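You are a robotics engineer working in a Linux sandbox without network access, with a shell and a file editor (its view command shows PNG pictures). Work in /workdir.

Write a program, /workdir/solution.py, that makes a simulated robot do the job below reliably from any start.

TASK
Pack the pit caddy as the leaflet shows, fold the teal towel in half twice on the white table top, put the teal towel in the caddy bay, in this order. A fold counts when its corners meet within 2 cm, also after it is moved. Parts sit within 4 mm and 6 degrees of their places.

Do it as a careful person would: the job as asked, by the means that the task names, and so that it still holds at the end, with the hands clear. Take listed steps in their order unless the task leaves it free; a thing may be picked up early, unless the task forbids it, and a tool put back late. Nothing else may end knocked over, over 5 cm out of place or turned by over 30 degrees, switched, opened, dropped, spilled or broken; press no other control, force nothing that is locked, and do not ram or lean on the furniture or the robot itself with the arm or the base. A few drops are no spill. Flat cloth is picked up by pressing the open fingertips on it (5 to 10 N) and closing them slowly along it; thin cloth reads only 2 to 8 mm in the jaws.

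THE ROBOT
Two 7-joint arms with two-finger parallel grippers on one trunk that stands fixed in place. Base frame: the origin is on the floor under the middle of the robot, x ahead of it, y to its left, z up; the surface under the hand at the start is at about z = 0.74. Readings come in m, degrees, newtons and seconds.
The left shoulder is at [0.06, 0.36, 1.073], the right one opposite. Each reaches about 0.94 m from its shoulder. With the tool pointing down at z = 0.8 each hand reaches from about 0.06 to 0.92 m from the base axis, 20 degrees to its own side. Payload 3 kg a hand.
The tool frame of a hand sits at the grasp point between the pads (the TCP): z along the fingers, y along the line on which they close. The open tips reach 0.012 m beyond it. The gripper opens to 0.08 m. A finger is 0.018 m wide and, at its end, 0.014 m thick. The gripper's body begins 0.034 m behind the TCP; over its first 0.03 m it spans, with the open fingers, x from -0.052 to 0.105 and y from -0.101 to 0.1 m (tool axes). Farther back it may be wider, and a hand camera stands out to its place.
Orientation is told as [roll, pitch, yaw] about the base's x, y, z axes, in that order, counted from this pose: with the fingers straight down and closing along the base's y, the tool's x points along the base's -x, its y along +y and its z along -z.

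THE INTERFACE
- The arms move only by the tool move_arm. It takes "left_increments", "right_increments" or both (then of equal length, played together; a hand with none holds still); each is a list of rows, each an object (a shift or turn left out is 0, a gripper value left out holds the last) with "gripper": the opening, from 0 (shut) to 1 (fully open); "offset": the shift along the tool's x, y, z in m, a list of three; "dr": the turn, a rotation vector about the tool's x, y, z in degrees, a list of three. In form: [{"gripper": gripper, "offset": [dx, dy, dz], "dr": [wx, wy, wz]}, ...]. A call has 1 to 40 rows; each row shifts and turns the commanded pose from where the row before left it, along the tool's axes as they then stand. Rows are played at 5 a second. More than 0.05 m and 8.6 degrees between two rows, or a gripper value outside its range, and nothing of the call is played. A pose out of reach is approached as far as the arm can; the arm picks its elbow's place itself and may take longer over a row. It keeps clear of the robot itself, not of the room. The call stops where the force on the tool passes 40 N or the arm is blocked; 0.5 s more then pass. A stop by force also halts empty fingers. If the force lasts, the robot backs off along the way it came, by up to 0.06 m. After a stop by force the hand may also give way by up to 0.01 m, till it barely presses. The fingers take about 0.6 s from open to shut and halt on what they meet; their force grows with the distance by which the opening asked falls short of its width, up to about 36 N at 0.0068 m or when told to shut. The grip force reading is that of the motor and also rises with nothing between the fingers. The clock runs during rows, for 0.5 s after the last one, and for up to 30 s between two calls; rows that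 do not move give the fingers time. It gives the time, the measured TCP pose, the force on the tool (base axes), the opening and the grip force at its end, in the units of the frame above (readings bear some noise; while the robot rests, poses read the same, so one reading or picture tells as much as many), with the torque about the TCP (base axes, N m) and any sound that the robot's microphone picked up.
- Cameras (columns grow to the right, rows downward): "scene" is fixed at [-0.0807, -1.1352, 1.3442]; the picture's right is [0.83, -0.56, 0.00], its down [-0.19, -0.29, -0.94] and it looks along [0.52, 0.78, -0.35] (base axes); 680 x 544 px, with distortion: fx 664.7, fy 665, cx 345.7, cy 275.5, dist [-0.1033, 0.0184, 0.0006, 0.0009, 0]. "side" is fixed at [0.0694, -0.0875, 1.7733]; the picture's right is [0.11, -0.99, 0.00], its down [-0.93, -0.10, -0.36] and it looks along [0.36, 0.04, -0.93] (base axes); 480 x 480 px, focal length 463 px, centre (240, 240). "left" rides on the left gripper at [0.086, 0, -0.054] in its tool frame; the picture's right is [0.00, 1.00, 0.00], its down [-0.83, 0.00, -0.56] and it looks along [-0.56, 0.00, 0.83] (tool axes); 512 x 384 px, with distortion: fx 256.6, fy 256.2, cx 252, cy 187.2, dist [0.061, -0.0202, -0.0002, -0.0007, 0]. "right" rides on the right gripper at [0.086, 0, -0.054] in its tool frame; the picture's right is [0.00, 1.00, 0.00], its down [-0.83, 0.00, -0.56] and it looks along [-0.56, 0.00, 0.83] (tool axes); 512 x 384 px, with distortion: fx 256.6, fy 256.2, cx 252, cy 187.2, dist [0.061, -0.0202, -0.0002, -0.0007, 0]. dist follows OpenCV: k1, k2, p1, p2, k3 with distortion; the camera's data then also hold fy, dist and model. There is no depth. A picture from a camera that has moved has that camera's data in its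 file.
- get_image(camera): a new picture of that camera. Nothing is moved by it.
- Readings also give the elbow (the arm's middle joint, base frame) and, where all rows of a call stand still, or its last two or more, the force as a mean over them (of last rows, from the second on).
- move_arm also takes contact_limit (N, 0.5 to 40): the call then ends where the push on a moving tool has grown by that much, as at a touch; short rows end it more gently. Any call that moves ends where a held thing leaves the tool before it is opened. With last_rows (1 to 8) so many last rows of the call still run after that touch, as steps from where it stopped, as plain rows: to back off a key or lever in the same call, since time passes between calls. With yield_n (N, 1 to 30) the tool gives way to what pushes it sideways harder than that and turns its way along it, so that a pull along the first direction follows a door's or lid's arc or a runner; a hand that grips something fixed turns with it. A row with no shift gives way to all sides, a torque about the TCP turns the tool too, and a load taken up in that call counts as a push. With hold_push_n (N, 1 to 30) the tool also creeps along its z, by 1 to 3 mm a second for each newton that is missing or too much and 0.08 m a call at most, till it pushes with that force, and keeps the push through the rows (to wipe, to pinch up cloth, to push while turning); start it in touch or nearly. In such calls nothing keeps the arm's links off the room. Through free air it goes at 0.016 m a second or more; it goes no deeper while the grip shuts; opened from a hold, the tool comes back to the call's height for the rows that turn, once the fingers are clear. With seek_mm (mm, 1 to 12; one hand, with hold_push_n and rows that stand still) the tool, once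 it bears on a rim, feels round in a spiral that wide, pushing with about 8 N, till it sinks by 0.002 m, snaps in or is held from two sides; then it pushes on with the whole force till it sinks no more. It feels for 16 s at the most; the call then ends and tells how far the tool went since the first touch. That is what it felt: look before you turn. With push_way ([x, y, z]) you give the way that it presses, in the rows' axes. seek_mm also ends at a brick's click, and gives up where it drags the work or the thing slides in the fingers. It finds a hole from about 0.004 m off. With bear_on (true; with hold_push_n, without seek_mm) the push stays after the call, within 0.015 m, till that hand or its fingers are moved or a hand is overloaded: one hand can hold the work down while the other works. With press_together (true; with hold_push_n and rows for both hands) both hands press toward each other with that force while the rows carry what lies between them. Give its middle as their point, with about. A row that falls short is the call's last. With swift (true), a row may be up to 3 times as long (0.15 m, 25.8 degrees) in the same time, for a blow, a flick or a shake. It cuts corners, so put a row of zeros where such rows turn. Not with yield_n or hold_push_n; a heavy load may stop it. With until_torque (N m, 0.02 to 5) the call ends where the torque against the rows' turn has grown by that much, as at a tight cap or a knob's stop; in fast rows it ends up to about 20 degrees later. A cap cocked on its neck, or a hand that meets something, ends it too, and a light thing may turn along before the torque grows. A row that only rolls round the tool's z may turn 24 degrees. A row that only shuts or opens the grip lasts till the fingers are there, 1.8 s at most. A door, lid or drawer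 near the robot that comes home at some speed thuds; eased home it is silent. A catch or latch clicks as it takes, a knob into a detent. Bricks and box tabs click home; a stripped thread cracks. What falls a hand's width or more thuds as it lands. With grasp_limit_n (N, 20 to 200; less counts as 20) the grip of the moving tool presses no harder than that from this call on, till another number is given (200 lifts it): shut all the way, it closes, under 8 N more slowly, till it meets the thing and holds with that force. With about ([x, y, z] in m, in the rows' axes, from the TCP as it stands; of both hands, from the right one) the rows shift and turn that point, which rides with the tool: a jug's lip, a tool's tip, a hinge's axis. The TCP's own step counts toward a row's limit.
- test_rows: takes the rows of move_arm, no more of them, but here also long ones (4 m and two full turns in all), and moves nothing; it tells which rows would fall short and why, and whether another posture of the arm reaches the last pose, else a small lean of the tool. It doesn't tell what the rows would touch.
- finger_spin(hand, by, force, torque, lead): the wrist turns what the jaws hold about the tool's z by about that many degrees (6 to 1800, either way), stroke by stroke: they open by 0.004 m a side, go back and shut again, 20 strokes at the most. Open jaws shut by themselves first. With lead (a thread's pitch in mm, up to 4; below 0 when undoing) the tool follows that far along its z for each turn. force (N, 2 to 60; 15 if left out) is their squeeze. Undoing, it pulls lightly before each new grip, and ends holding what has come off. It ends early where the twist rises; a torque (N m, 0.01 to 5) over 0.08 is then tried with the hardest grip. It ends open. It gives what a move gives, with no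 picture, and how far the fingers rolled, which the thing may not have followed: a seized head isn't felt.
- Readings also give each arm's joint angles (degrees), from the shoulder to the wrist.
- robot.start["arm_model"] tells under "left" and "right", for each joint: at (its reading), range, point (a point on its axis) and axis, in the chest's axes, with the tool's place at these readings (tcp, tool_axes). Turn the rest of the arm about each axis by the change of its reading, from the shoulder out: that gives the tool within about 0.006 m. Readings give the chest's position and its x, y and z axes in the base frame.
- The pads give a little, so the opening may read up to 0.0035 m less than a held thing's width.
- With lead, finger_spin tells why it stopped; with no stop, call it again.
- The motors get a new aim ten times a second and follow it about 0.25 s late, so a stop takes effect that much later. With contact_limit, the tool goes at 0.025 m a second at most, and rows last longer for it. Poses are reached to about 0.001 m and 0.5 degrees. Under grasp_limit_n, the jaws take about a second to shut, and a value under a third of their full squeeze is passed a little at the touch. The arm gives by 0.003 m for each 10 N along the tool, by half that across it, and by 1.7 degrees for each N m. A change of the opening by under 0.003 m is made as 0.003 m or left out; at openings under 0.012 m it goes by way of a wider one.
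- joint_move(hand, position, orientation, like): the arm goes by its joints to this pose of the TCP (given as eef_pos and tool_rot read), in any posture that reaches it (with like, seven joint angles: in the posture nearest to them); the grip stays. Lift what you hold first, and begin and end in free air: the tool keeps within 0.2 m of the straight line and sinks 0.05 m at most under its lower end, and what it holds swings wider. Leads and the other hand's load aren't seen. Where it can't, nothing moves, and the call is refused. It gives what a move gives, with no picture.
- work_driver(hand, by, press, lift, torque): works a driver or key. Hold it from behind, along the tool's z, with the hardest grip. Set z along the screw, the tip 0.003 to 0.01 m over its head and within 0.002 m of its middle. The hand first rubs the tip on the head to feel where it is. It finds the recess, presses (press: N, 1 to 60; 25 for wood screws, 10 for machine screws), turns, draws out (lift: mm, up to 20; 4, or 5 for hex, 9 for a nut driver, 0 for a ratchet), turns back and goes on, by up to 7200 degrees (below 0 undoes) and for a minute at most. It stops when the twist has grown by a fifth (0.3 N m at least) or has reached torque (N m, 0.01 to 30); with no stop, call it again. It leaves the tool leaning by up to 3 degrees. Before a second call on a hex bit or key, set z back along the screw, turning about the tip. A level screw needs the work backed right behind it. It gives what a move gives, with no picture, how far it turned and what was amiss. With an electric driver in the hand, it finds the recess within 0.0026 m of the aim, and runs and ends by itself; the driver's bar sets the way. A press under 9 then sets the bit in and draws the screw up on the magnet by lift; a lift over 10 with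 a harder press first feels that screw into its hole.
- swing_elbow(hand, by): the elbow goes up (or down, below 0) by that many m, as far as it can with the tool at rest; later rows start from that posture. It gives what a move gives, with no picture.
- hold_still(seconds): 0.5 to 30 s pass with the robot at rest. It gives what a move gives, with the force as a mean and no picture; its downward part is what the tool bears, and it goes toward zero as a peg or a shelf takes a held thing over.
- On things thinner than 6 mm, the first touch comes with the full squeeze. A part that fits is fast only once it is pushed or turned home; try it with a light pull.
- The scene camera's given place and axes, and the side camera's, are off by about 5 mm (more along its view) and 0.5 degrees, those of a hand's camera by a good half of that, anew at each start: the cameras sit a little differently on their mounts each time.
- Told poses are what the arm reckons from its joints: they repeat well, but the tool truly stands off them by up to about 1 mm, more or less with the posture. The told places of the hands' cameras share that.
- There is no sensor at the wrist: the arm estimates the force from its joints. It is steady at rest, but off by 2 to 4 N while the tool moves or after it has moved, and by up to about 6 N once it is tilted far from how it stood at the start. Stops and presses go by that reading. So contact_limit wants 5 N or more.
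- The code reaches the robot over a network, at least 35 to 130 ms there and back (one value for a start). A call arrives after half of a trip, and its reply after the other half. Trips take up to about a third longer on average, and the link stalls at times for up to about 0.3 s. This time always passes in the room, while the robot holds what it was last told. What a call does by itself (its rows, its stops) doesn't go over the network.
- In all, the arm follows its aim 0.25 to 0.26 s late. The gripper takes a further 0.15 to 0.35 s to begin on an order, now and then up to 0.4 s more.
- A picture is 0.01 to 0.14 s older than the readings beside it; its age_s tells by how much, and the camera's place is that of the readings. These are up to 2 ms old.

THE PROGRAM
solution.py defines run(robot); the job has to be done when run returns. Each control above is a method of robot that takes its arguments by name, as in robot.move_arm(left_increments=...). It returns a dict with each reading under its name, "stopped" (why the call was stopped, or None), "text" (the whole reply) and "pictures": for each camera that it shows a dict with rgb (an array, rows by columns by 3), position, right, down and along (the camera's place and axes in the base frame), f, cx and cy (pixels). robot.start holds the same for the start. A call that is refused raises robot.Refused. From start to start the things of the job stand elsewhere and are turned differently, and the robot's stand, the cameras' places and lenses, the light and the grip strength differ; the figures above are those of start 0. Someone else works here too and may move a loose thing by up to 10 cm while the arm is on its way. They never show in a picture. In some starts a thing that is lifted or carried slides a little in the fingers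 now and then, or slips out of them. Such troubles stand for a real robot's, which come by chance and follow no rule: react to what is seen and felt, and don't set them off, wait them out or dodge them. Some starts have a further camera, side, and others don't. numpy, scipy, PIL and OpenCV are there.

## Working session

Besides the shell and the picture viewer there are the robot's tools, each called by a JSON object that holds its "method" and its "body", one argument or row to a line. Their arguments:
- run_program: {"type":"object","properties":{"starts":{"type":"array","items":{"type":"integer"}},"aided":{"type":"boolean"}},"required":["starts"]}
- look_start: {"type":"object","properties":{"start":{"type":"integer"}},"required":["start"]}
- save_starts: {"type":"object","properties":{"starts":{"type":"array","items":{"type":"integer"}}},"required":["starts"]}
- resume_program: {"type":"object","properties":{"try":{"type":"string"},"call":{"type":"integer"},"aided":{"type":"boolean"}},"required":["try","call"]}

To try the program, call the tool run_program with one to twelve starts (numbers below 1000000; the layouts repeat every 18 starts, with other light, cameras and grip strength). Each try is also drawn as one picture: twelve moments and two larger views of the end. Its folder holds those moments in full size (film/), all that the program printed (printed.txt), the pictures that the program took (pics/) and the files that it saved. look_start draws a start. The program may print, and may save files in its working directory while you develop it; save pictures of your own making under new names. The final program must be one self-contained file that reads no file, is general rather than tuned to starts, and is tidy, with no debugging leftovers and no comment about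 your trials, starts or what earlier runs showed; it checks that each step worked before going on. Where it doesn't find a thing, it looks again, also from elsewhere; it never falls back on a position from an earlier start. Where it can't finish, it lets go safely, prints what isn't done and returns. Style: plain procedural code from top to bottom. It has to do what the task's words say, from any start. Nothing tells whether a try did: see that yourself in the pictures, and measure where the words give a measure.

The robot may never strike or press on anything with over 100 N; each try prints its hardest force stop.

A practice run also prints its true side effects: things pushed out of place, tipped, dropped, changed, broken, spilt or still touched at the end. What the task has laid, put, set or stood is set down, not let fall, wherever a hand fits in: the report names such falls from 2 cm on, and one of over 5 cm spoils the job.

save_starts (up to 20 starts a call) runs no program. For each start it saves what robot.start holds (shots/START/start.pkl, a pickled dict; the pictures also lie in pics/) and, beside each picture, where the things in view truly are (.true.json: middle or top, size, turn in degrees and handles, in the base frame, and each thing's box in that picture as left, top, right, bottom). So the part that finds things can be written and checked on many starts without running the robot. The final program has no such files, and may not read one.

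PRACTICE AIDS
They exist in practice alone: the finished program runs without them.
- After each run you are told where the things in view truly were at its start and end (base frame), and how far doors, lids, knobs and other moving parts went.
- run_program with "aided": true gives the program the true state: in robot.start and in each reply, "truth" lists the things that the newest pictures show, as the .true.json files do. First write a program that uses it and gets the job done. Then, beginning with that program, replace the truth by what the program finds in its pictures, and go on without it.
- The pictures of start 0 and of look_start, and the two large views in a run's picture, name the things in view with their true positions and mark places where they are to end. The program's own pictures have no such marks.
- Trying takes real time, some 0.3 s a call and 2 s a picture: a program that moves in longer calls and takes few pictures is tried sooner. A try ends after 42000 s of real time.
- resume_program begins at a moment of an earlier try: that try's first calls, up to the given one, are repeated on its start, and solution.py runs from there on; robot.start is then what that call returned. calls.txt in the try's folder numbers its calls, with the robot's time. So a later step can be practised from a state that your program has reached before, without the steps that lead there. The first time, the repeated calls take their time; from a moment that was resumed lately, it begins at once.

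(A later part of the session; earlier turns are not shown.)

```bash
cd /workdir; cat src/i_towel.py; cat src/y_run.py
```

```text
# ---------------------------------------------------------------- handling the towel

NIP_OPENING, NIP_PUSH, FINGERTIP = 0.045, 5.5, np.array([0.018, 0.014, 0.012])
FLAP = 0.038  # A hem is scooped up with one fingertip beside it and the other one this far in.
NIP_PITCHES = (-15, 12)
HANDIEST = np.array([0.51, 0.0])  # Round this spot both hands reach best.


def fingertips_down(spot, yaw, pitch):
    """The poses at which the lowest line of the fingertips lies on the table, midway over the spot."""
    spot, yaw, pitch = np.asarray(spot, float), np.asarray(yaw, float), np.asarray(pitch, float)
    edge, (cos, sin) = np.sign(pitch) * FINGERTIP[0] / 2, np.moveaxis(direction(pitch), -1, 0)
    place = spot - direction(yaw) * (edge * cos - FINGERTIP[2] * sin)[..., None]
    height = state["table"] + FINGERTIP[2] * cos + edge * sin
    return np.stack(np.broadcast_arrays(place[..., 0], place[..., 1], height, 0.0, pitch, yaw), -1)


def abreast(goals, starts=None):
    """Ways to the goals on which two hands swing round each other, so that neither crosses the other's place."""
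    ways = {hand: segment((starts or state["aim"])[hand], goal, 5) for hand, goal in goals.items()}
    if len(goals) == 2:
        middles, gaps = (ways["left"] + ways["right"])[:, :2] / 2, (ways["left"] - ways["right"])[[0, -1], :2]
        halves = direction(90 + segment(*wrap(heading(gaps) - 90), 5)) * segment(*length(gaps), 5)[:, None] / 2
        for hand in goals:
            ways[hand][:, :2] = middles + SIDE[hand] * halves
    return {hand: way[1:] for hand, way in ways.items()}


def corner_nips(hand, corner, facing):
    """Poses for pinching a corner, with the hand facing about that way.

    A flat corner is scooped up from outside. Where the cloth lies in folds, the fingers close across
    the tip, so that they catch nothing else.
    """
    if corner["flat"]:
        closings = heading(corner["inward"]) + np.array([-44, 0, 44]) * (1 if corner["square"] else 0.6)
        spots = corner["tip"] + 0.017 * corner["inward"] + direction(closings) * (FLAP - NIP_OPENING / 2 - 0.012)
    else:
        closings = heading(corner["inward"]) + np.array([65, 90, 115])
        spots = np.tile(corner["tip"] + 0.026 * corner["inward"], (3, 1))
    yaws = wrist_yaw(hand, spots, facing + wrap(closings - 90 - facing, 180))[0]
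    return np.vstack([fingertips_down(spots, yaws, pitch) for pitch in NIP_PITCHES])


def cramped(hand, spots):
    """From 0 to 1, how near these spots are to the shoulder, where the arm presses less gently."""
    return ramp(length(spots[..., :2] - SHOULDERS[hand][:2]), 0.51, 0.43)


def can_nip(hand, pose):
    return pose[0] > state["front"] + 0.03 and length(pose[:2] - SHOULDERS[hand][:2]) > 0.34


def make_way(robot, hands):
    """Takes the other hand to its resting place if only one is to work."""
    if len(hands) == 1:
        hop(robot, {OTHER[hand]: rest_pose(OTHER[hand]) for hand in hands}, opening=0.08)


def free_hands(poses, cloud, opening=NIP_OPENING, margin=0.012):
    return all(clearance(raised(pose, 0.003), opening, cloud) > margin for pose in poses)


def nip(robot, poses, inward=None):
    """Presses the open fingertips on the cloth, pinches it up and takes them off the table.

    Given the way from a hem into the cloth, the inner finger stays put and the outer one goes the whole way.
    """
    def rise(by):
        move(robot, {hand: [raised(state["aim"][hand], by)] for hand in poses})

    def rows(hand):
        width = state["width"][hand]
        count = int(np.ceil(width / 0.005 - 0.1))
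        slide = 0 if inward is None else np.sign(tool_axes(poses[hand])[:2, 1] @ inward) * width / count / 2
        closing = [{"gripper": float(opening / 0.08), "offset": [0, float(slide), 0]}
                   for opening in np.linspace(width, 0, count + 1)[1:]]
        return [{}] * 3 + closing + [{}]

    if move(robot, {hand: [raised(pose, 0.03)] for hand, pose in poses.items()}, step=0.03):
        return False
    trust_readings(*poses)
    if move(robot, {hand: [raised(pose, 0.005)] for hand, pose in poses.items()}, contact_limit=8) == "out of reach":
        return False
    down = unit(sum(-UP @ tool_axes(pose) for pose in poses.values()))
    reply = robot.move_arm(**{hand + "_increments": rows(hand) for hand in poses},
                           hold_push_n=NIP_PUSH, push_way=down.tolist(), grasp_limit_n=200)
    note(reply, exact=poses)
    if reply["stopped"]:
        rise(0.002)
        note(robot.move_arm(**{hand + "_increments": [{"gripper": 0.0}] for hand in poses}))
    rise(0.006)
    return all(map(has_cloth, poses))


def has_cloth(hand, layers=1):
    """Whether at least so many layers of cloth lie between the fingers."""
    return {1: 0.0007, 4: 0.003}[layers] < state["width"][hand] < 0.03


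def leave_cloth(robot, hands, opening=0.06):
    if hands:
        note(robot.move_arm(**{hand + "_increments": [{"gripper": opening / 0.08}] for hand in hands}))
        move(robot, {hand: [raised(state["aim"][hand], 0.06)] for hand in hands}, step=0.02)


def take_cloth(robot, poses):
    """Pinches the cloth with each hand at its pose; lets go again unless all of them get hold of it."""
    for hand, pose in poses.items():
        for _ in range(3):
            if nip(robot, {hand: pose}):
                break
            leave_cloth(robot, [hand], NIP_OPENING)
        else:
            leave_cloth(robot, list(poses))
            return False
    return True


def pair_merit(outline, first, second):
    """How much it promises to lift the towel by these two corners.

    The ends of a long side are best. A short side helps too, but not twice running.
    """
    gap = second["tip"] - first["tip"]
    aimed = [ramp(abs(abs(wrap(heading(way) - heading(corner["inward"]))) - 45), 30, 14)
             for corner, way in ((first, gap), (second, -gap)) if corner["square"]]
    straight = max(edge_between(outline, first, second), edge_between(outline, second, first))
    short = 0.0 if 0.17 < state["spacing"] < TOWEL_SHORT else 0.7
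    side = np.interp(length(gap), [0.12, 0.21, 0.29, 0.33, 0.4, 0.42], [0, short, short, 1, 1, 0])
    return np.interp(length(gap), [0.1, 0.4], [0.08, 0.22]) + side * (0.6 * min(aimed, default=0) + 0.4 * straight)


def plan_lift(robot, outline, corners):
    """Chooses two corners to lift the towel by, or else one; returns each hand's corner and pose.

    A little chance is mixed in, so that a choice that leads nowhere isn't made over and over.
    """
    plans, cloud = [], obstacles()
    corners = [(corner, corner["score"] * state["dice"].uniform(0.75, 1.25)) for corner in corners[:7]]
    for (left, left_score), (right, right_score) in permutations(corners, 2):
        gap = left["tip"] - right["tip"]
        if length(gap) > 0.12 and abs(wrap(heading(gap) - 90)) < 92:
            facings, picks = {"left": heading(-gap), "right": heading(gap)}, dict(zip(HANDS, (left, right)))
            poses = {hand: corner_nips(hand, picks[hand], facings[hand])[order]
                     for hand, order in zip(HANDS, lattice(range(6), range(6)).T)}
            loads = effort({hand: np.stack([poses[hand], raised(poses[hand], 0.12)], 1) for hand in HANDS}, apart=0.11)
            square = sum(direction(2 * (poses[hand][:, 5] - facings[hand]))[:, 0] for hand in HANDS)
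            ease = 0.8 + 0.1 * square - 0.1 * sum(cramped(hand, poses[hand]) for hand in HANDS)
            merits = left_score * right_score * pair_merit(outline, left, right) * ease
            plans += [(merits[k], loads[k], picks, {hand: poses[hand][k] for hand in HANDS}) for k in range(len(loads))]
    for hand, (corner, score), facing in product(HANDS, corners, (-90, 90)):
        plans += [(0.02 * score, effort({hand: np.array([pose, raised(pose, 0.12)])}), {hand: corner}, {hand: pose})
                  for pose in corner_nips(hand, corner, facing)]
    tests = Counter()
    for _, load, picks, poses in sorted(plans, key=lambda plan: -plan[0] * (1 - 0.35 * plan[1])):
        handy = load < 1 and all(can_nip(hand, pose) for hand, pose in poses.items())
        if handy and tests[len(poses)] < 12 and free_hands(poses.values(), cloud):
            tests[len(poses)] += 1
            make_way(robot, poses)
            if can_approach(robot, poses):
                return picks, poses
    return {}, {}


def approach(poses, height=0.26):
    """The ways on which the hands, from high over the table, come to hover over these poses."""
    ways = abreast({hand: at_height(pose, height) for hand, pose in poses.items()})
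    return {hand: np.array([*ways[hand], raised(pose, 0.12)]) for hand, pose in poses.items()}


def can_approach(robot, poses, height=0.26):
    ways = approach(poses, height)
    return effort(ways) < 1.15 and in_reach(robot, {hand: [*ways[hand], raised(poses[hand], 0.003)] for hand in poses})


# Hanging cloth is laid along a course: how far the hands have travelled, and how high the fingertips are.
# A frame tells where: the place at which the hands' middle ends, the heading square to the line between
# the hands, and the lead, which is 1 if they travel along that heading and -1 if against it.

def travel(frames):
    return direction(frames[..., 2]) * frames[..., 3:]


def free_frames(headings, leads, depth, width):
    """The frames in which cloth of this size lands on the bare table, with a cost for lack of room."""
    x, y = state["walls"] - ROOM
    frames = lattice(span(x - 0.14, x + 0.31, 0.025), span(y - 0.66, y - 0.16, 0.025), headings, leads)
    rim = lattice(np.linspace(-depth, 0.04, 5), np.linspace(-width / 2, width / 2, 5))
    ahead = travel(frames)[:, None]
    room = room_at(frames[:, None, :2] + ahead * rim[:, :1] + left_of(ahead) * rim[:, 1:]).min(axis=1)
    return frames[room > 0.01], 4 * np.maximum(0.08 - room[room > 0.01], 0)


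def lay_ways(frames, pitches, spacing, course):
    ahead, ways = travel(frames)[:, None], {}
    for hand, pitch in pitches.items():
        spots = (frames[:, None, :2] + ahead * (course[:, :1] - course[-1, 0])
                 + left_of(direction(frames[:, 2:3])) * SIDE[hand] * spacing / 2)
        yaw = wrist_yaw(hand, frames, frames[:, 2] - 90 * SIDE[hand])[0]
        ways[hand] = fingertips_down(spots, yaw[:, None], pitch) + course[:, 1:] * np.eye(6)[2]
        ways[hand][..., :2] = spots
    return ways


def rate_lays(frames, costs, hands, spacing, course, tilts=(NIP_PITCHES, NIP_PITCHES), apart=0.09):
    """The frames that the arms can manage, each with its cost and the hands' ways."""
    lays = []
    for pitches in lattice(*tilts[:len(hands)]) if len(frames) else ():
        ways = lay_ways(frames, dict(zip(hands, pitches)), spacing, course)
        idle = {hand: np.broadcast_to(state["aim"][hand], (len(frames), len(course), 6)) for hand in HANDS}
        loads = effort({**idle, **ways}, apart)
        lays += [(costs[k] + max(loads[k], 0.3) - 0.002 * sum(pitches), frames[k],
                  {hand: ways[hand][k] for hand in ways}) for k in np.flatnonzero(loads < 1.1)]
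    return lays


def reach_lay(robot, lays):
    """Takes the hanging cloth to the start of the best lay that is free and in reach; returns the ways on, or None."""
    cloud, tried = obstacles(), []
    for _, frame, ways in sorted(lays, key=lambda lay: lay[0])[:1500]:
        if len(tried) > 14 or any(length((frame - other) * [1, 1, 0.003, 1]) < 0.04 for other in tried):
            continue
        if all(free_hands(way[:0:-1], cloud) for way in ways.values()):
            tried.append(frame)
            lead_in = abreast({hand: way[0] for hand, way in ways.items()})
            if (effort(lead_in) < max(effort(ways), 0.95) + 0.2
                    and in_reach(robot, {hand: [*lead_in[hand], *way[1:]] for hand, way in ways.items()})):
                state.update(way=travel(frame), towel=frame[:2].copy(), released=[way[-1, :2] for way in ways.values()])
                return None if move(robot, lead_in, step=0.02) else {hand: way[1:] for hand, way in ways.items()}
    return None


def give_up(robot):
    """Lowers whatever cloth the hands hold to the table and leaves it there."""
    hands = [hand for hand in HANDS if has_cloth(hand)]
    for height in np.arange(0.03, SAFE_HEIGHT, 0.03) if hands else ():
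        lowered = {hand: [at_height(state["aim"][hand], height)] for hand in hands}
        if all(free_hands(way, obstacles()) for way in lowered.values()):
            move(robot, lowered, step=0.02)
            state["towel"] = np.mean([state["aim"][hand][:2] for hand in hands], axis=0)
            break
    leave_cloth(robot, hands)
    state.update(folds=0, way=None)


def lift(robot, hands, height):
    """Lifts the cloth gently; False if a hand has lost it."""
    move(robot, {hand: [at_height(state["aim"][hand], height)] for hand in hands}, step=0.018)
    return all(has_cloth(hand) for hand in hands)


def pull_taut(robot, widest):
    """Moves the hands apart till the cloth between them is straight; returns their distance."""
    def apart(by, **options):
        way = np.r_[unit((state["aim"]["left"] - state["aim"]["right"])[:2]), 0, 0, 0, 0]
        move(robot, {hand: [state["aim"][hand] + way * SIDE[hand] * by / 2] for hand in HANDS}, **options)

    def spacing():
        return length((state["pose"]["left"] - state["pose"]["right"])[:2])

    apart(widest - spacing(), step=0.0035, contact_limit=5)
    apart(-0.008)
    return spacing()


def hang_out(robot, hands):
    """Holds the towel up over the middle of the free table; returns the hands that still have it and their distance."""
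    if not lift(robot, hands, 0.2):
        return go_on_alone(robot, hands)
    gap = length((state["aim"]["left"] - state["aim"]["right"])[:2])
    half, height = (gap / 2 - 0.005, 0.4) if len(hands) == 2 else (0.05, 0.48)
    middle = np.array([0.48, state["walls"][1] - ROOM[1] - 0.42, state["table"] + height, 0, -15, 0])
    move(robot, abreast({hand: middle + SIDE[hand] * np.array([0, half, 0, 0, 0, -90]) for hand in hands}), step=0.03)
    spacing = pull_taut(robot, 0.46) if len(hands) == 2 and all(map(has_cloth, hands)) else 0.0
    return (hands, spacing) if all(map(has_cloth, hands)) else go_on_alone(robot, hands)


def go_on_alone(robot, hands):
    """Takes a hand that has lost the towel out of the way, and hangs the towel from the other one."""
    for hand in filter(has_cloth, hands):
        make_way(robot, [hand])
        return hang_out(robot, [hand])
    return [], 0.0


def lift_towel(robot, outline, corners):
    """Lifts the towel by two corners, or else by one, and lets it hang.

    Returns the hands that hold it, their distance, and to which side of them the hem hangs out:
    from -2 to 2, with 1 for each flat corner whose flap points ahead.
    """
    picks, poses = plan_lift(robot, outline, corners)
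    if not poses or move(robot, approach(poses), opening=NIP_OPENING) or not take_cloth(robot, poses):
        return [], 0.0, 0.0
    hands, spacing = hang_out(robot, list(poses))
    state.update(folds=0, spacing=spacing)
    return hands, spacing, -sum(SIDE[hand] * np.sign(picks[hand]["inward"] @ direction(poses[hand][5] + 90))
                                for hand in hands if picks[hand]["flat"])


def lay_flat(robot, hands, spacing, flaps):
    """Lays the hanging towel out on the table."""
    hang = np.interp(spacing, [0, 0.1, 0.26, 0.33], [0.45, 0.35, TOWEL_LONG - FLAP, TOWEL_SHORT - FLAP])
    # Laid aslant, both a long and a short side can be taken next.
    slant = 90 if not spacing else 0 if spacing > (TOWEL_SHORT if abs(flaps) == 2 else TOWEL_LONG) else 42
    for share in (1.0, 0.85, 0.6):
        course = np.array([[0, hang + 0.015], [0, hang - 0.004], [0.3 * hang * share, 0.83 * hang],
                           [(hang + 0.035) * share, 0.012 if abs(flaps) == 2 else 0.03]])
        headings = np.arange(-48, 49, 12) if spacing else np.arange(-180, 180, 15)
        frames, costs = free_frames(headings, [np.sign(flaps)] if flaps else [-1, 1], course[-1, 0], max(spacing + 0.05, 0.2))
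        costs += 0.02 * np.abs(np.abs(wrap(frames[:, 2], 180)) - slant)
        costs += 2 * length(frames[:, :2] - travel(frames) * hang / 2 - HANDIEST)
        ways = reach_lay(robot, rate_lays(frames, costs, hands, spacing, course))
        if ways and not move(robot, ways, step=0.014):
            state["towel"] -= state["way"] * hang / 2
            return leave_cloth(robot, hands)
    give_up(robot)


def run(robot):
    state.update(aim={}, pose={}, width={}, mount={}, table=0.74, seats=make_seats(), parts=[], heaps={},
                 folds=0, way=None, released=[], spacing=0.0, rounds=0, dice=np.random.default_rng(0))
    note(robot.start)
    try:
        first_looks(robot)
        pack_caddy(robot)
        pack_towel(robot)
    except Unfinished as trouble:
        print("Not done:", trouble)
    park(robot)
```

```bash
cd /workdir; cat src/h_towel_see.py; cat w/e0.py; cat w/e3.py
```

```text
# ---------------------------------------------------------------- seeing the towel

TOWEL_LONG, TOWEL_SHORT = 0.389, 0.275
OUTLINE_GAP = 0.002


def plan_view(views, name, low, high, gap, height=0.002):
    """A layer as seen from above on a level: one map for each view, NaN where it doesn't show."""
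    xs, ys = np.arange(low[0], high[0], gap), np.arange(low[1], high[1], gap)
    cells = lattice(xs, ys, [state["table"] + height])
    return np.array([sample(layer(view, name), project(view, cells)).reshape(len(xs), len(ys)) for view in views])


def towel_outline(views, low, high, gap=0.001, height=0.002):
    """The outline of the teal patch that the views agree on, counterclockwise; or None."""
    teal = np.nan_to_num(np.fmin.reduce(plan_view(views, "teal", low, high, gap, height)))
    teal = cv2.morphologyEx(cv2.GaussianBlur(teal, (0, 0), 0.8), cv2.MORPH_CLOSE, np.ones((5, 5), np.uint8))
    patches, _ = cv2.findContours(np.uint8(teal > 0.45), cv2.RETR_EXTERNAL, cv2.CHAIN_APPROX_NONE)
    patch = max(patches, key=cv2.contourArea, default=None)
    if patch is None or cv2.contourArea(patch) * gap ** 2 < 0.001:
        return None
    line = ndimage.gaussian_filter1d(patch[:, 0, ::-1] * gap + np.asarray(low)[:2], 1.5, axis=0, mode="wrap")
    line = line[::int(np.sign(area_of(line)))]
    along = np.r_[0, np.cumsum(length(np.diff(line, axis=0)))]
    return np.c_[tuple(np.interp(np.arange(0, along[-1], OUTLINE_GAP), along, line[:, k]) for k in (0, 1))]


def area_of(outline):
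    return np.sum(outline[:, 0] * np.roll(outline[:, 1], -1) - outline[:, 1] * np.roll(outline[:, 0], -1)) / 2


def left_of(way):
    return np.asarray(way)[..., ::-1] * [-1, 1]


def straight_run(points):
    """The line along which these points set out: a point on it, its way, and how far they keep to it."""
    for count in range(8, min(len(points), 30), 2):
        middle = points[2:count].mean(axis=0)
        way = unit((points[2:count] - middle).T @ np.arange(count - 2))
        if count > 8 and np.abs((points[2:count] - middle) @ left_of(way)).max() > 0.0015:
            break
        run = middle, way, count * OUTLINE_GAP
    return run


def flatness(views, tip, inward):
    """How evenly the cloth is shaded behind a corner, from 0 (in folds) to 1 (flat)."""
    reach, aside = lattice(span(0.012, 0.065, 0.003), span(-25, 25, 5)).T
    points = np.c_[tip + reach[:, None] * direction(heading(inward) + aside), 0 * reach + state["table"] + 0.002]
    shades = [np.log(sample(cv2.GaussianBlur(layer(view, "bright"), (0, 0), 1), project(view, points)) + 0.001)
              for view in views]
    return ramp(np.mean([shade.std() for shade in shades if np.isfinite(shade).all()] or 1), 0.12, 0.06)


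def corners_of(outline, views):
    """The outline's pointed places, those first that look most like a corner of the towel."""
    sharp, pointed = (wrap(heading(np.roll(outline, -reach, axis=0) - outline)
                           - heading(outline - np.roll(outline, reach, axis=0))) for reach in (8, 20))
    corners = []
    for index in np.flatnonzero((sharp > 25) & (sharp == ndimage.maximum_filter1d(sharp, 21, mode="wrap"))):
        onward = np.roll(outline, -index, axis=0)
        (a, way_a, run_a), (b, way_b, run_b) = straight_run(onward), straight_run(np.roll(onward[::-1], 1, axis=0))
        angle = (heading(way_b) - heading(way_a)) % 360
        tip = a + way_a * np.linalg.lstsq(np.c_[way_a, -way_b], b - a, rcond=None)[0][0]
        inward = direction(heading(way_a) + angle / 2)
        square = (np.exp(-((angle - 92) / 18) ** 2) * ramp(length(outline - tip).min(), 0.008, 0.004)
                  * (0.4 + 0.3 * ramp(run_a, 0.016, 0.05) + 0.3 * ramp(run_b, 0.016, 0.05)))
        if square < 0.25:
            tip, inward = onward[0], left_of(unit(onward[12] - onward[-12]))
        even = flatness(views, tip, inward)
        score = max(square * (0.35 + 0.65 * even), 0.08 + 0.17 * ramp(pointed[index], 30, 120))
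        puckered = any(length(tip - spot) < 0.07 for spot in state["released"])
        corners.append({"tip": tip, "inward": inward, "square": square > 0.25, "flat": even > 0.4, "index": index,
                        "score": score * (0.6 if puckered else 1.0)})
    return sorted(corners, key=lambda corner: -corner["score"])


def edge_between(outline, first, second):
    """How straight the outline runs from one corner to the other, from 0 to 1."""
    stretch = np.roll(outline, -first["index"], axis=0)[:(second["index"] - first["index"]) % len(outline)]
    off = (stretch - first["tip"]) @ left_of(unit(second["tip"] - first["tip"]))
    return ramp(np.abs(off).max(), 0.035, 0.012)


def rectangle_of(outline):
    """The four corners of the outline's straight sides, counterclockwise from a long side; and its worst stray."""
    corners = cv2.boxPoints(cv2.minAreaRect(np.float32(outline))).astype(float)
    corners = corners[::int(np.sign(area_of(corners)))]
    if length(corners[1] - corners[0]) < length(corners[2] - corners[1]):
        corners = np.roll(corners, 1, axis=0)
    for _ in range(3):
        normals = left_of(unit(np.roll(corners, -1, axis=0) - corners))
        off = dot(outline[:, None] - corners, normals)
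        side = off.argmin(axis=1)
        lines = [cv2.fitLine(np.float32(outline[side == k] * 1000), cv2.DIST_HUBER, 0, 0.01, 0.01).ravel()
                 for k in range(4) if np.sum(side == k) > 5]
        if len(lines) < 4:
            break
        corners = np.array([a[2:] + a[:2] * np.linalg.lstsq(np.c_[a[:2], -b[:2]], b[2:] - a[2:], rcond=None)[0][0]
                            for a, b in zip(np.roll(lines, 1, axis=0), lines)], float) / 1000
    missing = length(outline[:, None] - corners).min(axis=0).max()
    return corners, max(np.abs(off.min(axis=1)).max(), missing * 0.7)


def clean_edge(outline, way):
    """The two corners of a long side of the towel that lies flat to beyond the middle, counterclockwise; or None.

    A hem that was held may be tucked under a little, so only the side that trailed along this way counts,
    unless the towel shows its full width.
    """
    corners = rectangle_of(outline)[0]
    for first, second in (corners[:2], corners[2:]):
        ahead = unit(second - first)
        along, depth = (outline - first) @ ahead, (outline - first) @ left_of(ahead)
        flanks = [along[(depth > 0.02) & (depth < TOWEL_SHORT / 2 + 0.025) & (side * (along - TOWEL_LONG / 2) > 0)]
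                  for side in (-1, 1)]
        if min(map(len, flanks)) < 50 or max(map(np.ptp, flanks)) > 0.02:
            continue
        start, end = map(np.median, flanks)
        base = depth[(depth < 0.1) & (along > start + 0.025) & (along < end - 0.025)]
        trailed = way is not None and left_of(ahead) @ way > 0.7
        tucked = TOWEL_SHORT - np.median(depth[depth > 0.19].tolist() or 0)
        ends = first + start * ahead, first + end * ahead
        if (abs(end - start - TOWEL_LONG) < 0.018 and len(base) and np.abs(base).max() < 0.011
                and all(length(outline - corner).min() < 0.013 for corner in ends)
                and -0.02 < tucked < (0.068 if trailed else 0.008)):
            return ends
    return None


def loop_of(outline, way, along, across, ragged):
    """The middle and the outward way of the folded side that led along this way; None unless the fold is neat.

    Neat is a rectangle of about this size along that side and across it. If the corners of the
    layers don't meet, one layer stands out and the rectangle is too large or too ragged.
    """
    corners, stray = rectangle_of(outline)
    sides = np.roll(corners, -1, axis=0) - corners
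    lead = (-left_of(unit(sides)) @ way).argmax()
    excess = length(np.roll(sides, -lead, axis=0)) - [along, across] * 2
    if stray > ragged or excess.max() > 0.010 or excess.min() < -0.021:
        return None
    outward = unit(-left_of(sides[lead] - sides[lead - 2]))
    return corners.mean(axis=0) + outward * ((corners[lead] + sides[lead] / 2 - corners.mean(axis=0)) @ outward), outward


def edge_near(view, spot, outward):
    """The towel's edge where it is expected at this spot, as seen from near; None if it isn't there."""
    steps = np.arange(-0.025, 0.0251, 0.0005)
    spots = spot + steps[:, None, None] * outward + span(-0.015, 0.015, 0.003)[:, None] * left_of(outward)
    points = np.dstack([spots, np.full(spots.shape[:2], state["table"] + 0.003)])
    teal = np.nan_to_num(sample(layer(view, "teal"), project(view, points))) > 0.45
    if teal[:20].mean() < 0.7 or teal[-20:].mean() > 0.3:
        return None
    return spot + outward * np.median(steps[-1 - teal[::-1].argmax(axis=0)])


def work_area():
    """The low and high corner of the part of the table where the towel is looked for."""
    x, y = state["walls"] - ROOM
    return np.array([state.get("front", x - 0.30), y - 0.95]), np.array([x + 0.48, y + 0.2])


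def centre_of(outline):
    return (outline.min(axis=0) + outline.max(axis=0)) / 2


def front_edge(views):
    """Where the white table top begins."""
    x, y = state["walls"] - ROOM
    white = np.nan_to_num(plan_view(views, "white", [x - 0.3, y - 0.65], [x, y - 0.2], 0.002)).max(axis=0)
    return x - 0.294 + 0.002 * np.flatnonzero(white.mean(axis=1) < 0.3).max(initial=0)


def chart_table(robot):
    """Notes where the towel and the other heap of cloth lie, and how much room each spot of the table has."""
    x, y = state["walls"] - ROOM
    spots = (("right", 0.0, -0.88, 20), ("right", 0.1, -0.5, 5), ("left", 0.0, -0.3, 20))
    views = [look_from(robot, hand, np.array([x + ahead, y + aside, state["table"] + 0.36, 0, pitch, 0]))
             for hand, ahead, aside, pitch in spots]
    state.setdefault("front", front_edge(views))
    low, high = work_area()
    outline = towel_outline(views, low, high)
    if outline is None:
        raise Unfinished("the towel was not found")
    state["towel"] = centre_of(outline)
    cells = lattice(np.arange(low[0], high[0], 0.01), np.arange(low[1], high[1], 0.01), [state["table"]])
    state["heaps"] = {"shirt": heap_cloud(views, "yellow", cells[cells[:, 1] < y - 0.25], 0.14)}
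    bare = np.nan_to_num([plan_view(views, name, low, high, 0.01) for name in ("white", "teal")]).max(axis=(0, 1))
    bare = ndimage.binary_closing(np.pad(bare > 0.4, 2), iterations=2)
    to_rim = ndimage.distance_transform_edt(bare)[2:-2, 2:-2] * 0.01 - 0.02
    to_things = cKDTree(obstacles()[:, :2]).query(cells[:, :2])[0].reshape(to_rim.shape)
    state["room"] = np.minimum(2 * to_rim, to_things)


def room_at(spots):
    return np.nan_to_num(sample(state["room"].T, (spots[..., :2] - work_area()[0]) / 0.01))


def stand_back(robot):
    """Takes the hands up and away from each other, and raises the elbows."""
    aims = state["aim"]
    apart = min(aims["left"][1] - aims["right"][1] - 0.34, 0)
    ways = {hand: [np.r_[aims[hand][0], aims[hand][1] + share * apart * (hand == "right"),
                         max(aims[hand][2], state["table"] + height), aims[hand][3:]]
                   for share, height in ((0.3, 0.16), (1, SAFE_HEIGHT))] for hand in HANDS}
    if move(robot, ways):
        for hand in HANDS[::-1] * 2:
            go(robot, hand, ways[hand][1], step=0.02)
    for hand in HANDS:
        note(robot.swing_elbow(hand=hand, by=0.2))
    unwind(robot)


def see_towel(robot):
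    """Looks at the towel from two sides; returns its outline and its likely corners."""
    def vantage():
        return np.clip(state["towel"], [0.45, -0.4], [0.6, 0.15])

    for _ in range(3):
        stand_back(robot)
        x, y = vantage()
        poses = {hand: np.array([x - 0.09 * side, y + 0.145 * side, state["table"] + 0.36, 0, -3, -90 * side])
                 for hand, side in SIDE.items()}
        if move(robot, abreast(poses), opening=0.08):
            park(robot)
        views = [look(robot, hand) for hand in HANDS]
        outline = towel_outline(views, *work_area())
        if outline is None:
            chart_table(robot)
            continue
        state["towel"] = centre_of(outline)
        if abs(vantage()[1] - y) < max(0.26 - np.ptp(outline[:, 1]) / 2, 0.035):
            break
    if outline is None:
        raise Unfinished("the towel was not found")
    return outline, corners_of(outline, views)


def tc(robot):
    robot.get_image(camera="scene"); return truth_corners()
def gaps(robot, tag):
    c = tc(robot); w = state["way"]; f = lambda d: np.round(np.r_[d[:2] @ w, d[:2] @ left_of(w), d[2]] * 1000).astype(int)
    print(tag, _D["n"], "1-0", f(c[1] - c[0]), "2-3", f(c[2] - c[3]), "3-0", f(c[3] - c[0]), "z", np.round((c[:, 2] - .74) * 1000).astype(int), list(state["width"].values())); log("TC", tag, c.ravel(), state["aim"]); return c
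def pics(robot, tag, hands=HANDS):
    for h in hands: hsnap(robot, h, tag)
def slide_on(robot, h, spot, yaw, way, push=3, pitch=-15, opening=0, step=.003):
    p = fingertips_down(spot, wrist_yaw(h, spot, yaw)[0], pitch)
    move(robot, {h: [raised(p, .04)]}, opening=opening); trust_readings(h); move(robot, {h: [raised(p, .006)]})
    n = max(int(length(way) / step), 1)
    note(robot.move_arm(**{h + "_increments": [{}] * 5 + [{"offset": (np.r_[way, 0] / n @ tool_axes(p)).tolist()}] * n + [{}]}, hold_push_n=push, push_way=(-UP @ tool_axes(p)).tolist()), exact=[h])
    move(robot, {h: [raised(state["aim"][h], 0.05)]})
def scoop_at(h, edge, inward, yaw, W=.045, out=.007, roll=0, pitch=-15):
    yaw = wrist_yaw(h, edge, yaw)[0]
    pose = fingertips_down(edge + inward * (W / 2 - out), yaw, pitch)
    pose[2] += np.radians(abs(roll)) * (W / 2 + FINGERTIP[2]); pose[3] = roll * np.sign(direction(yaw + 90) @ inward)
    return pose
def rel(robot, tag, first, way=None):
    """corners relative to the ridge hand: along travel, toward the loop hand, up"""
    c = tc(robot); P = state["pose"]; a = unit((P[first] - P[OTHER[first]])[:2]); t = left_of(a) * _D.get("sgn", 1); d = c - P[OTHER[first]][:3]
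    q = np.round(np.c_[d[:, :2] @ t, d[:, :2] @ a, d[:, 2]] * 1000).astype(int)
    print("%-7s" % tag, _D["n"], *q, "g%.0f" % (1000 * length(c[:, None] - c).max()), list(state["width"].values())); return c
def crop(robot, tag, at, half=75):
    v = make_view(robot.get_image(camera="scene")["pictures"]["scene"]); u, w = project(v, np.array([at]))[0].astype(int)
    save_img(tag, cv2.resize(v["raw"][max(w - half, 0):w + half, max(u - half * 4 // 3, 0):u + half * 4 // 3, ::-1], (512, 384), interpolation=cv2.INTER_CUBIC))
def tab(robot, tag):
    loop, outward = _D["frame"]; c = tc(robot); d = c[:, :2] - loop; q = np.round(np.c_[d @ left_of(outward), d @ outward, c[:, 2] - .74] * 1000).astype(int)
    print("%-7s" % tag, _D["n"], *q, "len", q[0, 0] - q[3, 0], q[1, 0] - q[2, 0], list(state["width"].values())); return c
def cross_poses(first, m, n, outward, pitch=-15):
    return {first: fingertips_down(m, wrist_yaw(first, m, heading(-outward))[0], pitch), OTHER[first]: fingertips_down(n, wrist_yaw(OTHER[first], n, heading(outward))[0], pitch)}
def finish(robot, first, hang=.17):
    aims = state["aim"]; lift(robot, HANDS, hang + .05); rel(robot, "hang", first); pics(robot, "hang"); crop(robot, "hang", state["aim"][first][:3] - [0, 0, .08])
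    w = reach_lay(robot, packet_lays([[aims[hand][4]] for hand in HANDS], length((aims["left"] - aims["right"])[:2]))); rel(robot, "start", first)
    for k in ([0], [1, 2]):
        move(robot, {h: w[h][k] for h in HANDS}, step=.014); rel(robot, "sweep", first); crop(robot, "sweep", state["aim"][first][:3] - [0, .06, .04])
    leave_cloth(robot, HANDS); rel(robot, "left", first); pics(robot, "left")
def press_jaws(robot, hands, w0, w1, lead=3, push=NIP_PUSH, rate=.005):
    n = int(np.ceil(abs(w1 - w0) / rate - .1))
    rows = [{}] * lead + [{"gripper": float(w / .08)} for w in np.linspace(w0, w1, n + 1)[1:]] + [{}]
    down = unit(sum(-UP @ tool_axes(state["aim"][h]) for h in hands))
    r = robot.move_arm(**{h + "_increments": rows for h in hands}, hold_push_n=push, push_way=down.tolist(), grasp_limit_n=200); note(r, exact=hands); return r["stopped"]
def up(robot, by, hands=HANDS, **k): return move(robot, {h: [raised(state["aim"][h], by)] for h in hands}, **k)
def variant():
    k = int(open("/workdir/w/variant").read()); print("VARIANT", k); return k
def unpinch(robot, over=.008, to=.055, push=4):
    way = np.r_[state["way"], 0, 0, 0, 0]
    move(robot, {h: [state["aim"][h] - over * way - .008 * np.eye(6)[2]] for h in HANDS}, step=.005)
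    n = 7; rows = {}
    for h in HANDS:
        s = np.sign(tool_axes(state["aim"][h])[:2, 1] @ state["way"]); ws = np.linspace(.013, to, n)
        rows[h + "_increments"] = [{}] * 3 + [{"gripper": float(w / .08), "offset": [0, float(s * d / 2), 0]} for w, d in zip(ws, np.diff(np.r_[.002, ws]))]
    down = unit(sum(-UP @ tool_axes(state["aim"][h]) for h in HANDS))
    note(robot.move_arm(**rows, hold_push_n=push, push_way=down.tolist()), exact=HANDS); up(robot, .06, step=.02)
def flat_corners(o):
    c, stray = rectangle_of(o); s = length(np.roll(c, -1, 0) - c); log("FLAT", (s * 1000).round(), stray)
    return c if stray < .025 and np.abs(s - [TOWEL_LONG, TOWEL_SHORT] * 2).max() < .04 else None
def centre_lift(robot, o, W=.045, pitch=-15, less=.004):
    e = clean_edge(o, state["way"])
    if e is None: return False
    first, second = e; inward = left_of(unit(second - first)); ends = dict(zip(HANDS, sorted(e, key=lambda end: -end[1]))); across = unit(ends["left"] - ends["right"]); onward = np.sign(-left_of(across) @ inward)
    def pose_at(hand, edge, pitch):
        spot = edge - SIDE[hand] * across * 0.012
        return fingertips_down(spot, wrist_yaw(hand, spot, heading(across) - 90 - 90 * SIDE[hand])[0], pitch)
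    depth = TOWEL_SHORT / 2 - less
    for pitches in ((pitch, pitch), (12, pitch), (pitch, 12), (12, 12)):
        poses = {h: pose_at(h, ends[h] + depth * inward, p) for h, p in zip(HANDS, pitches)}
        if free_hands(poses.values(), obstacles()) and all(can_nip(h, p) for h, p in poses.items()) and can_approach(robot, poses): break
    else: return False
    move(robot, approach(poses), opening=W)
    for h, p in zip(HANDS, pitches):
        view, outward = look(robot, h), SIDE[h] * across
        edge, base = edge_near(view, ends[h] + depth * inward, outward), edge_near(view, ends[h] - 0.03 * outward, -inward)
        if edge is None or base is None: return False
        poses[h] = pose_at(h, edge + 0.7 * inward * ((base - ends[h]) @ inward), p)
    state["way"] = inward; c0 = gaps(robot, "flat")
    if not nip(robot, poses): leave_cloth(robot, HANDS); return True
    c1 = tc(robot); print("moved", np.round(1000 * (c1 - c0)[:, :2] @ inward), pitches)
    lift(robot, HANDS, .185); spacing = pull_taut(robot, TOWEL_LONG); gaps(robot, "hang")
    course = sweep_course(TOWEL_SHORT / 2 - 0.02, 0.012); frames, costs = free_frames(np.arange(-20, 21, 10), [onward], course[-1, 0], TOWEL_LONG + 0.02); costs += 2 * length(frames[:, :2] - travel(frames) * .1 - HANDIEST)
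    ways = reach_lay(robot, rate_lays(frames, costs, HANDS, spacing, course, [[p] for p in pitches]))
    if not ways: give_up(robot); return True
    move(robot, ways, step=.014); leave_cloth(robot, HANDS); gaps(robot, "CENTRE"); state.update(folds=1, towel=state["towel"] - 0.05 * state["way"]); return True
def double_pinch(robot, loop, outward, W=.045, a_in=0.0, b_in=0.002, pitch=-24):
    first = min(HANDS, key=lambda h: ridge_effort(h, loop, outward)); second = OTHER[first]; _D["frame"] = loop, outward; print(first, loop, outward, ridge_effort(first, loop, outward))
    hem = loop - .142 * outward
    print(move(robot, approach(cross_poses(first, loop + .01 * outward, hem - .01 * outward, outward, pitch), .17), opening=W))
    loop = edge_near(hsnap(robot, first, "near"), loop, outward); hem = edge_near(hsnap(robot, second, "near"), hem, -outward); _D["frame"] = loop, outward; tab(robot, "strip"); print("width", length(loop - hem))
    nip(robot, cross_poses(first, loop - a_in * outward, hem + b_in * outward, outward, pitch)); tab(robot, "pinch"); pics(robot, "pinch")
    up(robot, .03, step=.01); tab(robot, "up"); pics(robot, "up", [second])
    finish(robot, first)
def clamp_nip(robot, first, poses, W):
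    move(robot, {h: [raised(p, .03)] for h, p in poses.items()}, step=.03); trust_readings(*HANDS)
    print(move(robot, {h: [raised(p, .005)] for h, p in poses.items()}, contact_limit=8))
    n = int(np.ceil(W / .005 - .1)); rows = [{}] * 3 + [{"gripper": float(w / .08)} for w in np.linspace(W, 0, n + 1)[1:]] + [{}]
    down = unit(sum(-UP @ tool_axes(p) for p in poses.values()))
    r = robot.move_arm(**{first + "_increments": rows, OTHER[first] + "_increments": [{}] * len(rows)}, hold_push_n=NIP_PUSH, push_way=down.tolist(), grasp_limit_n=200); note(r, exact=HANDS); print(r["stopped"])
def level_and_lay(robot, first, outward, slope, back):
    second = OTHER[first]; pivot, pose = state["aim"][first], state["aim"][second]
    tilt = Rotation.from_rotvec(np.r_[left_of(outward), 0] * slope, degrees=True).as_matrix()
    level = pose_from(pivot[:3] + tilt @ (pose[:3] - pivot[:3]), tilt @ tool_axes(pose)); level[5] = pose[5]
    print(move(robot, {first: [pivot + [0, 0, .14, 0, back, 0]], second: [raised(level, 0.14)]}, step=0.015), pivot.round(3), level.round(3))
    aims = state["aim"]; rel(robot, "hang", first); pics(robot, "hang", [second])
    w = reach_lay(robot, packet_lays([[aims[hand][4]] for hand in HANDS], length((aims["left"] - aims["right"])[:2]))); rel(robot, "start", first)
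    move(robot, w, step=.014); crop(robot, "sweep", state["aim"][first][:3] - [0, .06, .04])
    leave_cloth(robot, HANDS); rel(robot, "left", first); pics(robot, "left", [second])
def pk(robot, tag, outward):
    c = tc(robot); d = c[:, :2] - c[:, :2].mean(0)
    print("%-6s" % tag, _D["n"], *np.round(np.c_[d @ left_of(outward), d @ outward, c[:, 2] - .74] * 1000).astype(int), "g%.0f" % (1000 * length(c[:, None] - c).max()), list(state["width"].values())); return c
def dress(robot, W=.03, out=.0095, roll=7, inset=.018):
    o, _ = see_towel(robot); c, stray = rectangle_of(o); t = tc(robot)[:, :2].mean(0); print((length(np.roll(c, -1, 0) - c) * 1000).round(), stray)
    e = max((c[:2], c[2:]), key=lambda e: length(e.mean(0) - t)); inward = left_of(unit(e[1] - e[0])); ends = dict(zip(HANDS, sorted(e, key=lambda p: -p[1]))); across = unit(ends["left"] - ends["right"])
    pk(robot, "before", -inward)
    spots = {h: ends[h] - SIDE[h] * across * inset for h in HANDS}
    pose = lambda h: scoop_at(h, spots[h], inward, heading(across) - 90 - 90 * SIDE[h], W, out, roll)
    print(move(robot, approach({h: pose(h) for h in HANDS}), opening=W))
    for h in HANDS: spots[h] = edge_near(hsnap(robot, h, "near"), spots[h] - SIDE[h] * across * .01, -inward) + SIDE[h] * across * .01
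    nip(robot, {h: pose(h) for h in HANDS}, inward); pk(robot, "scoop", -inward)
    lift(robot, HANDS, .18); spacing = pull_taut(robot, length((state["aim"]["left"] - state["aim"]["right"])[:2]) + .012); pk(robot, "hang", -inward); pics(robot, "hang"); crop(robot, "hang", state["aim"]["right"][:3] - [0, -.08, .06])
    course = sweep_course(TOWEL_SHORT / 2 - 0.018, 0.012); frames, costs = free_frames([-10, 0, 10], [np.sign(-inward[0])], course[-1, 0], .22); costs += 2 * length(frames[:, :2] - travel(frames) * .07 - HANDIEST + [0, .1])
    ways = reach_lay(robot, rate_lays(frames, costs, HANDS, spacing, course, [[-15], [-15]]))
    move(robot, ways, step=.014); leave_cloth(robot, HANDS); pk(robot, "laid", state["way"]); pics(robot, "laid", ["right"]); state["towel"] = state["towel"] - .06 * state["way"]

# ---- batch: fewer rounds
_ft = pack_towel
def pack_towel(robot):
    state["rounds"] = 38; log("PACKED"); _D["shake_snaps"] = True
    _ft(robot); log("DONE")
```

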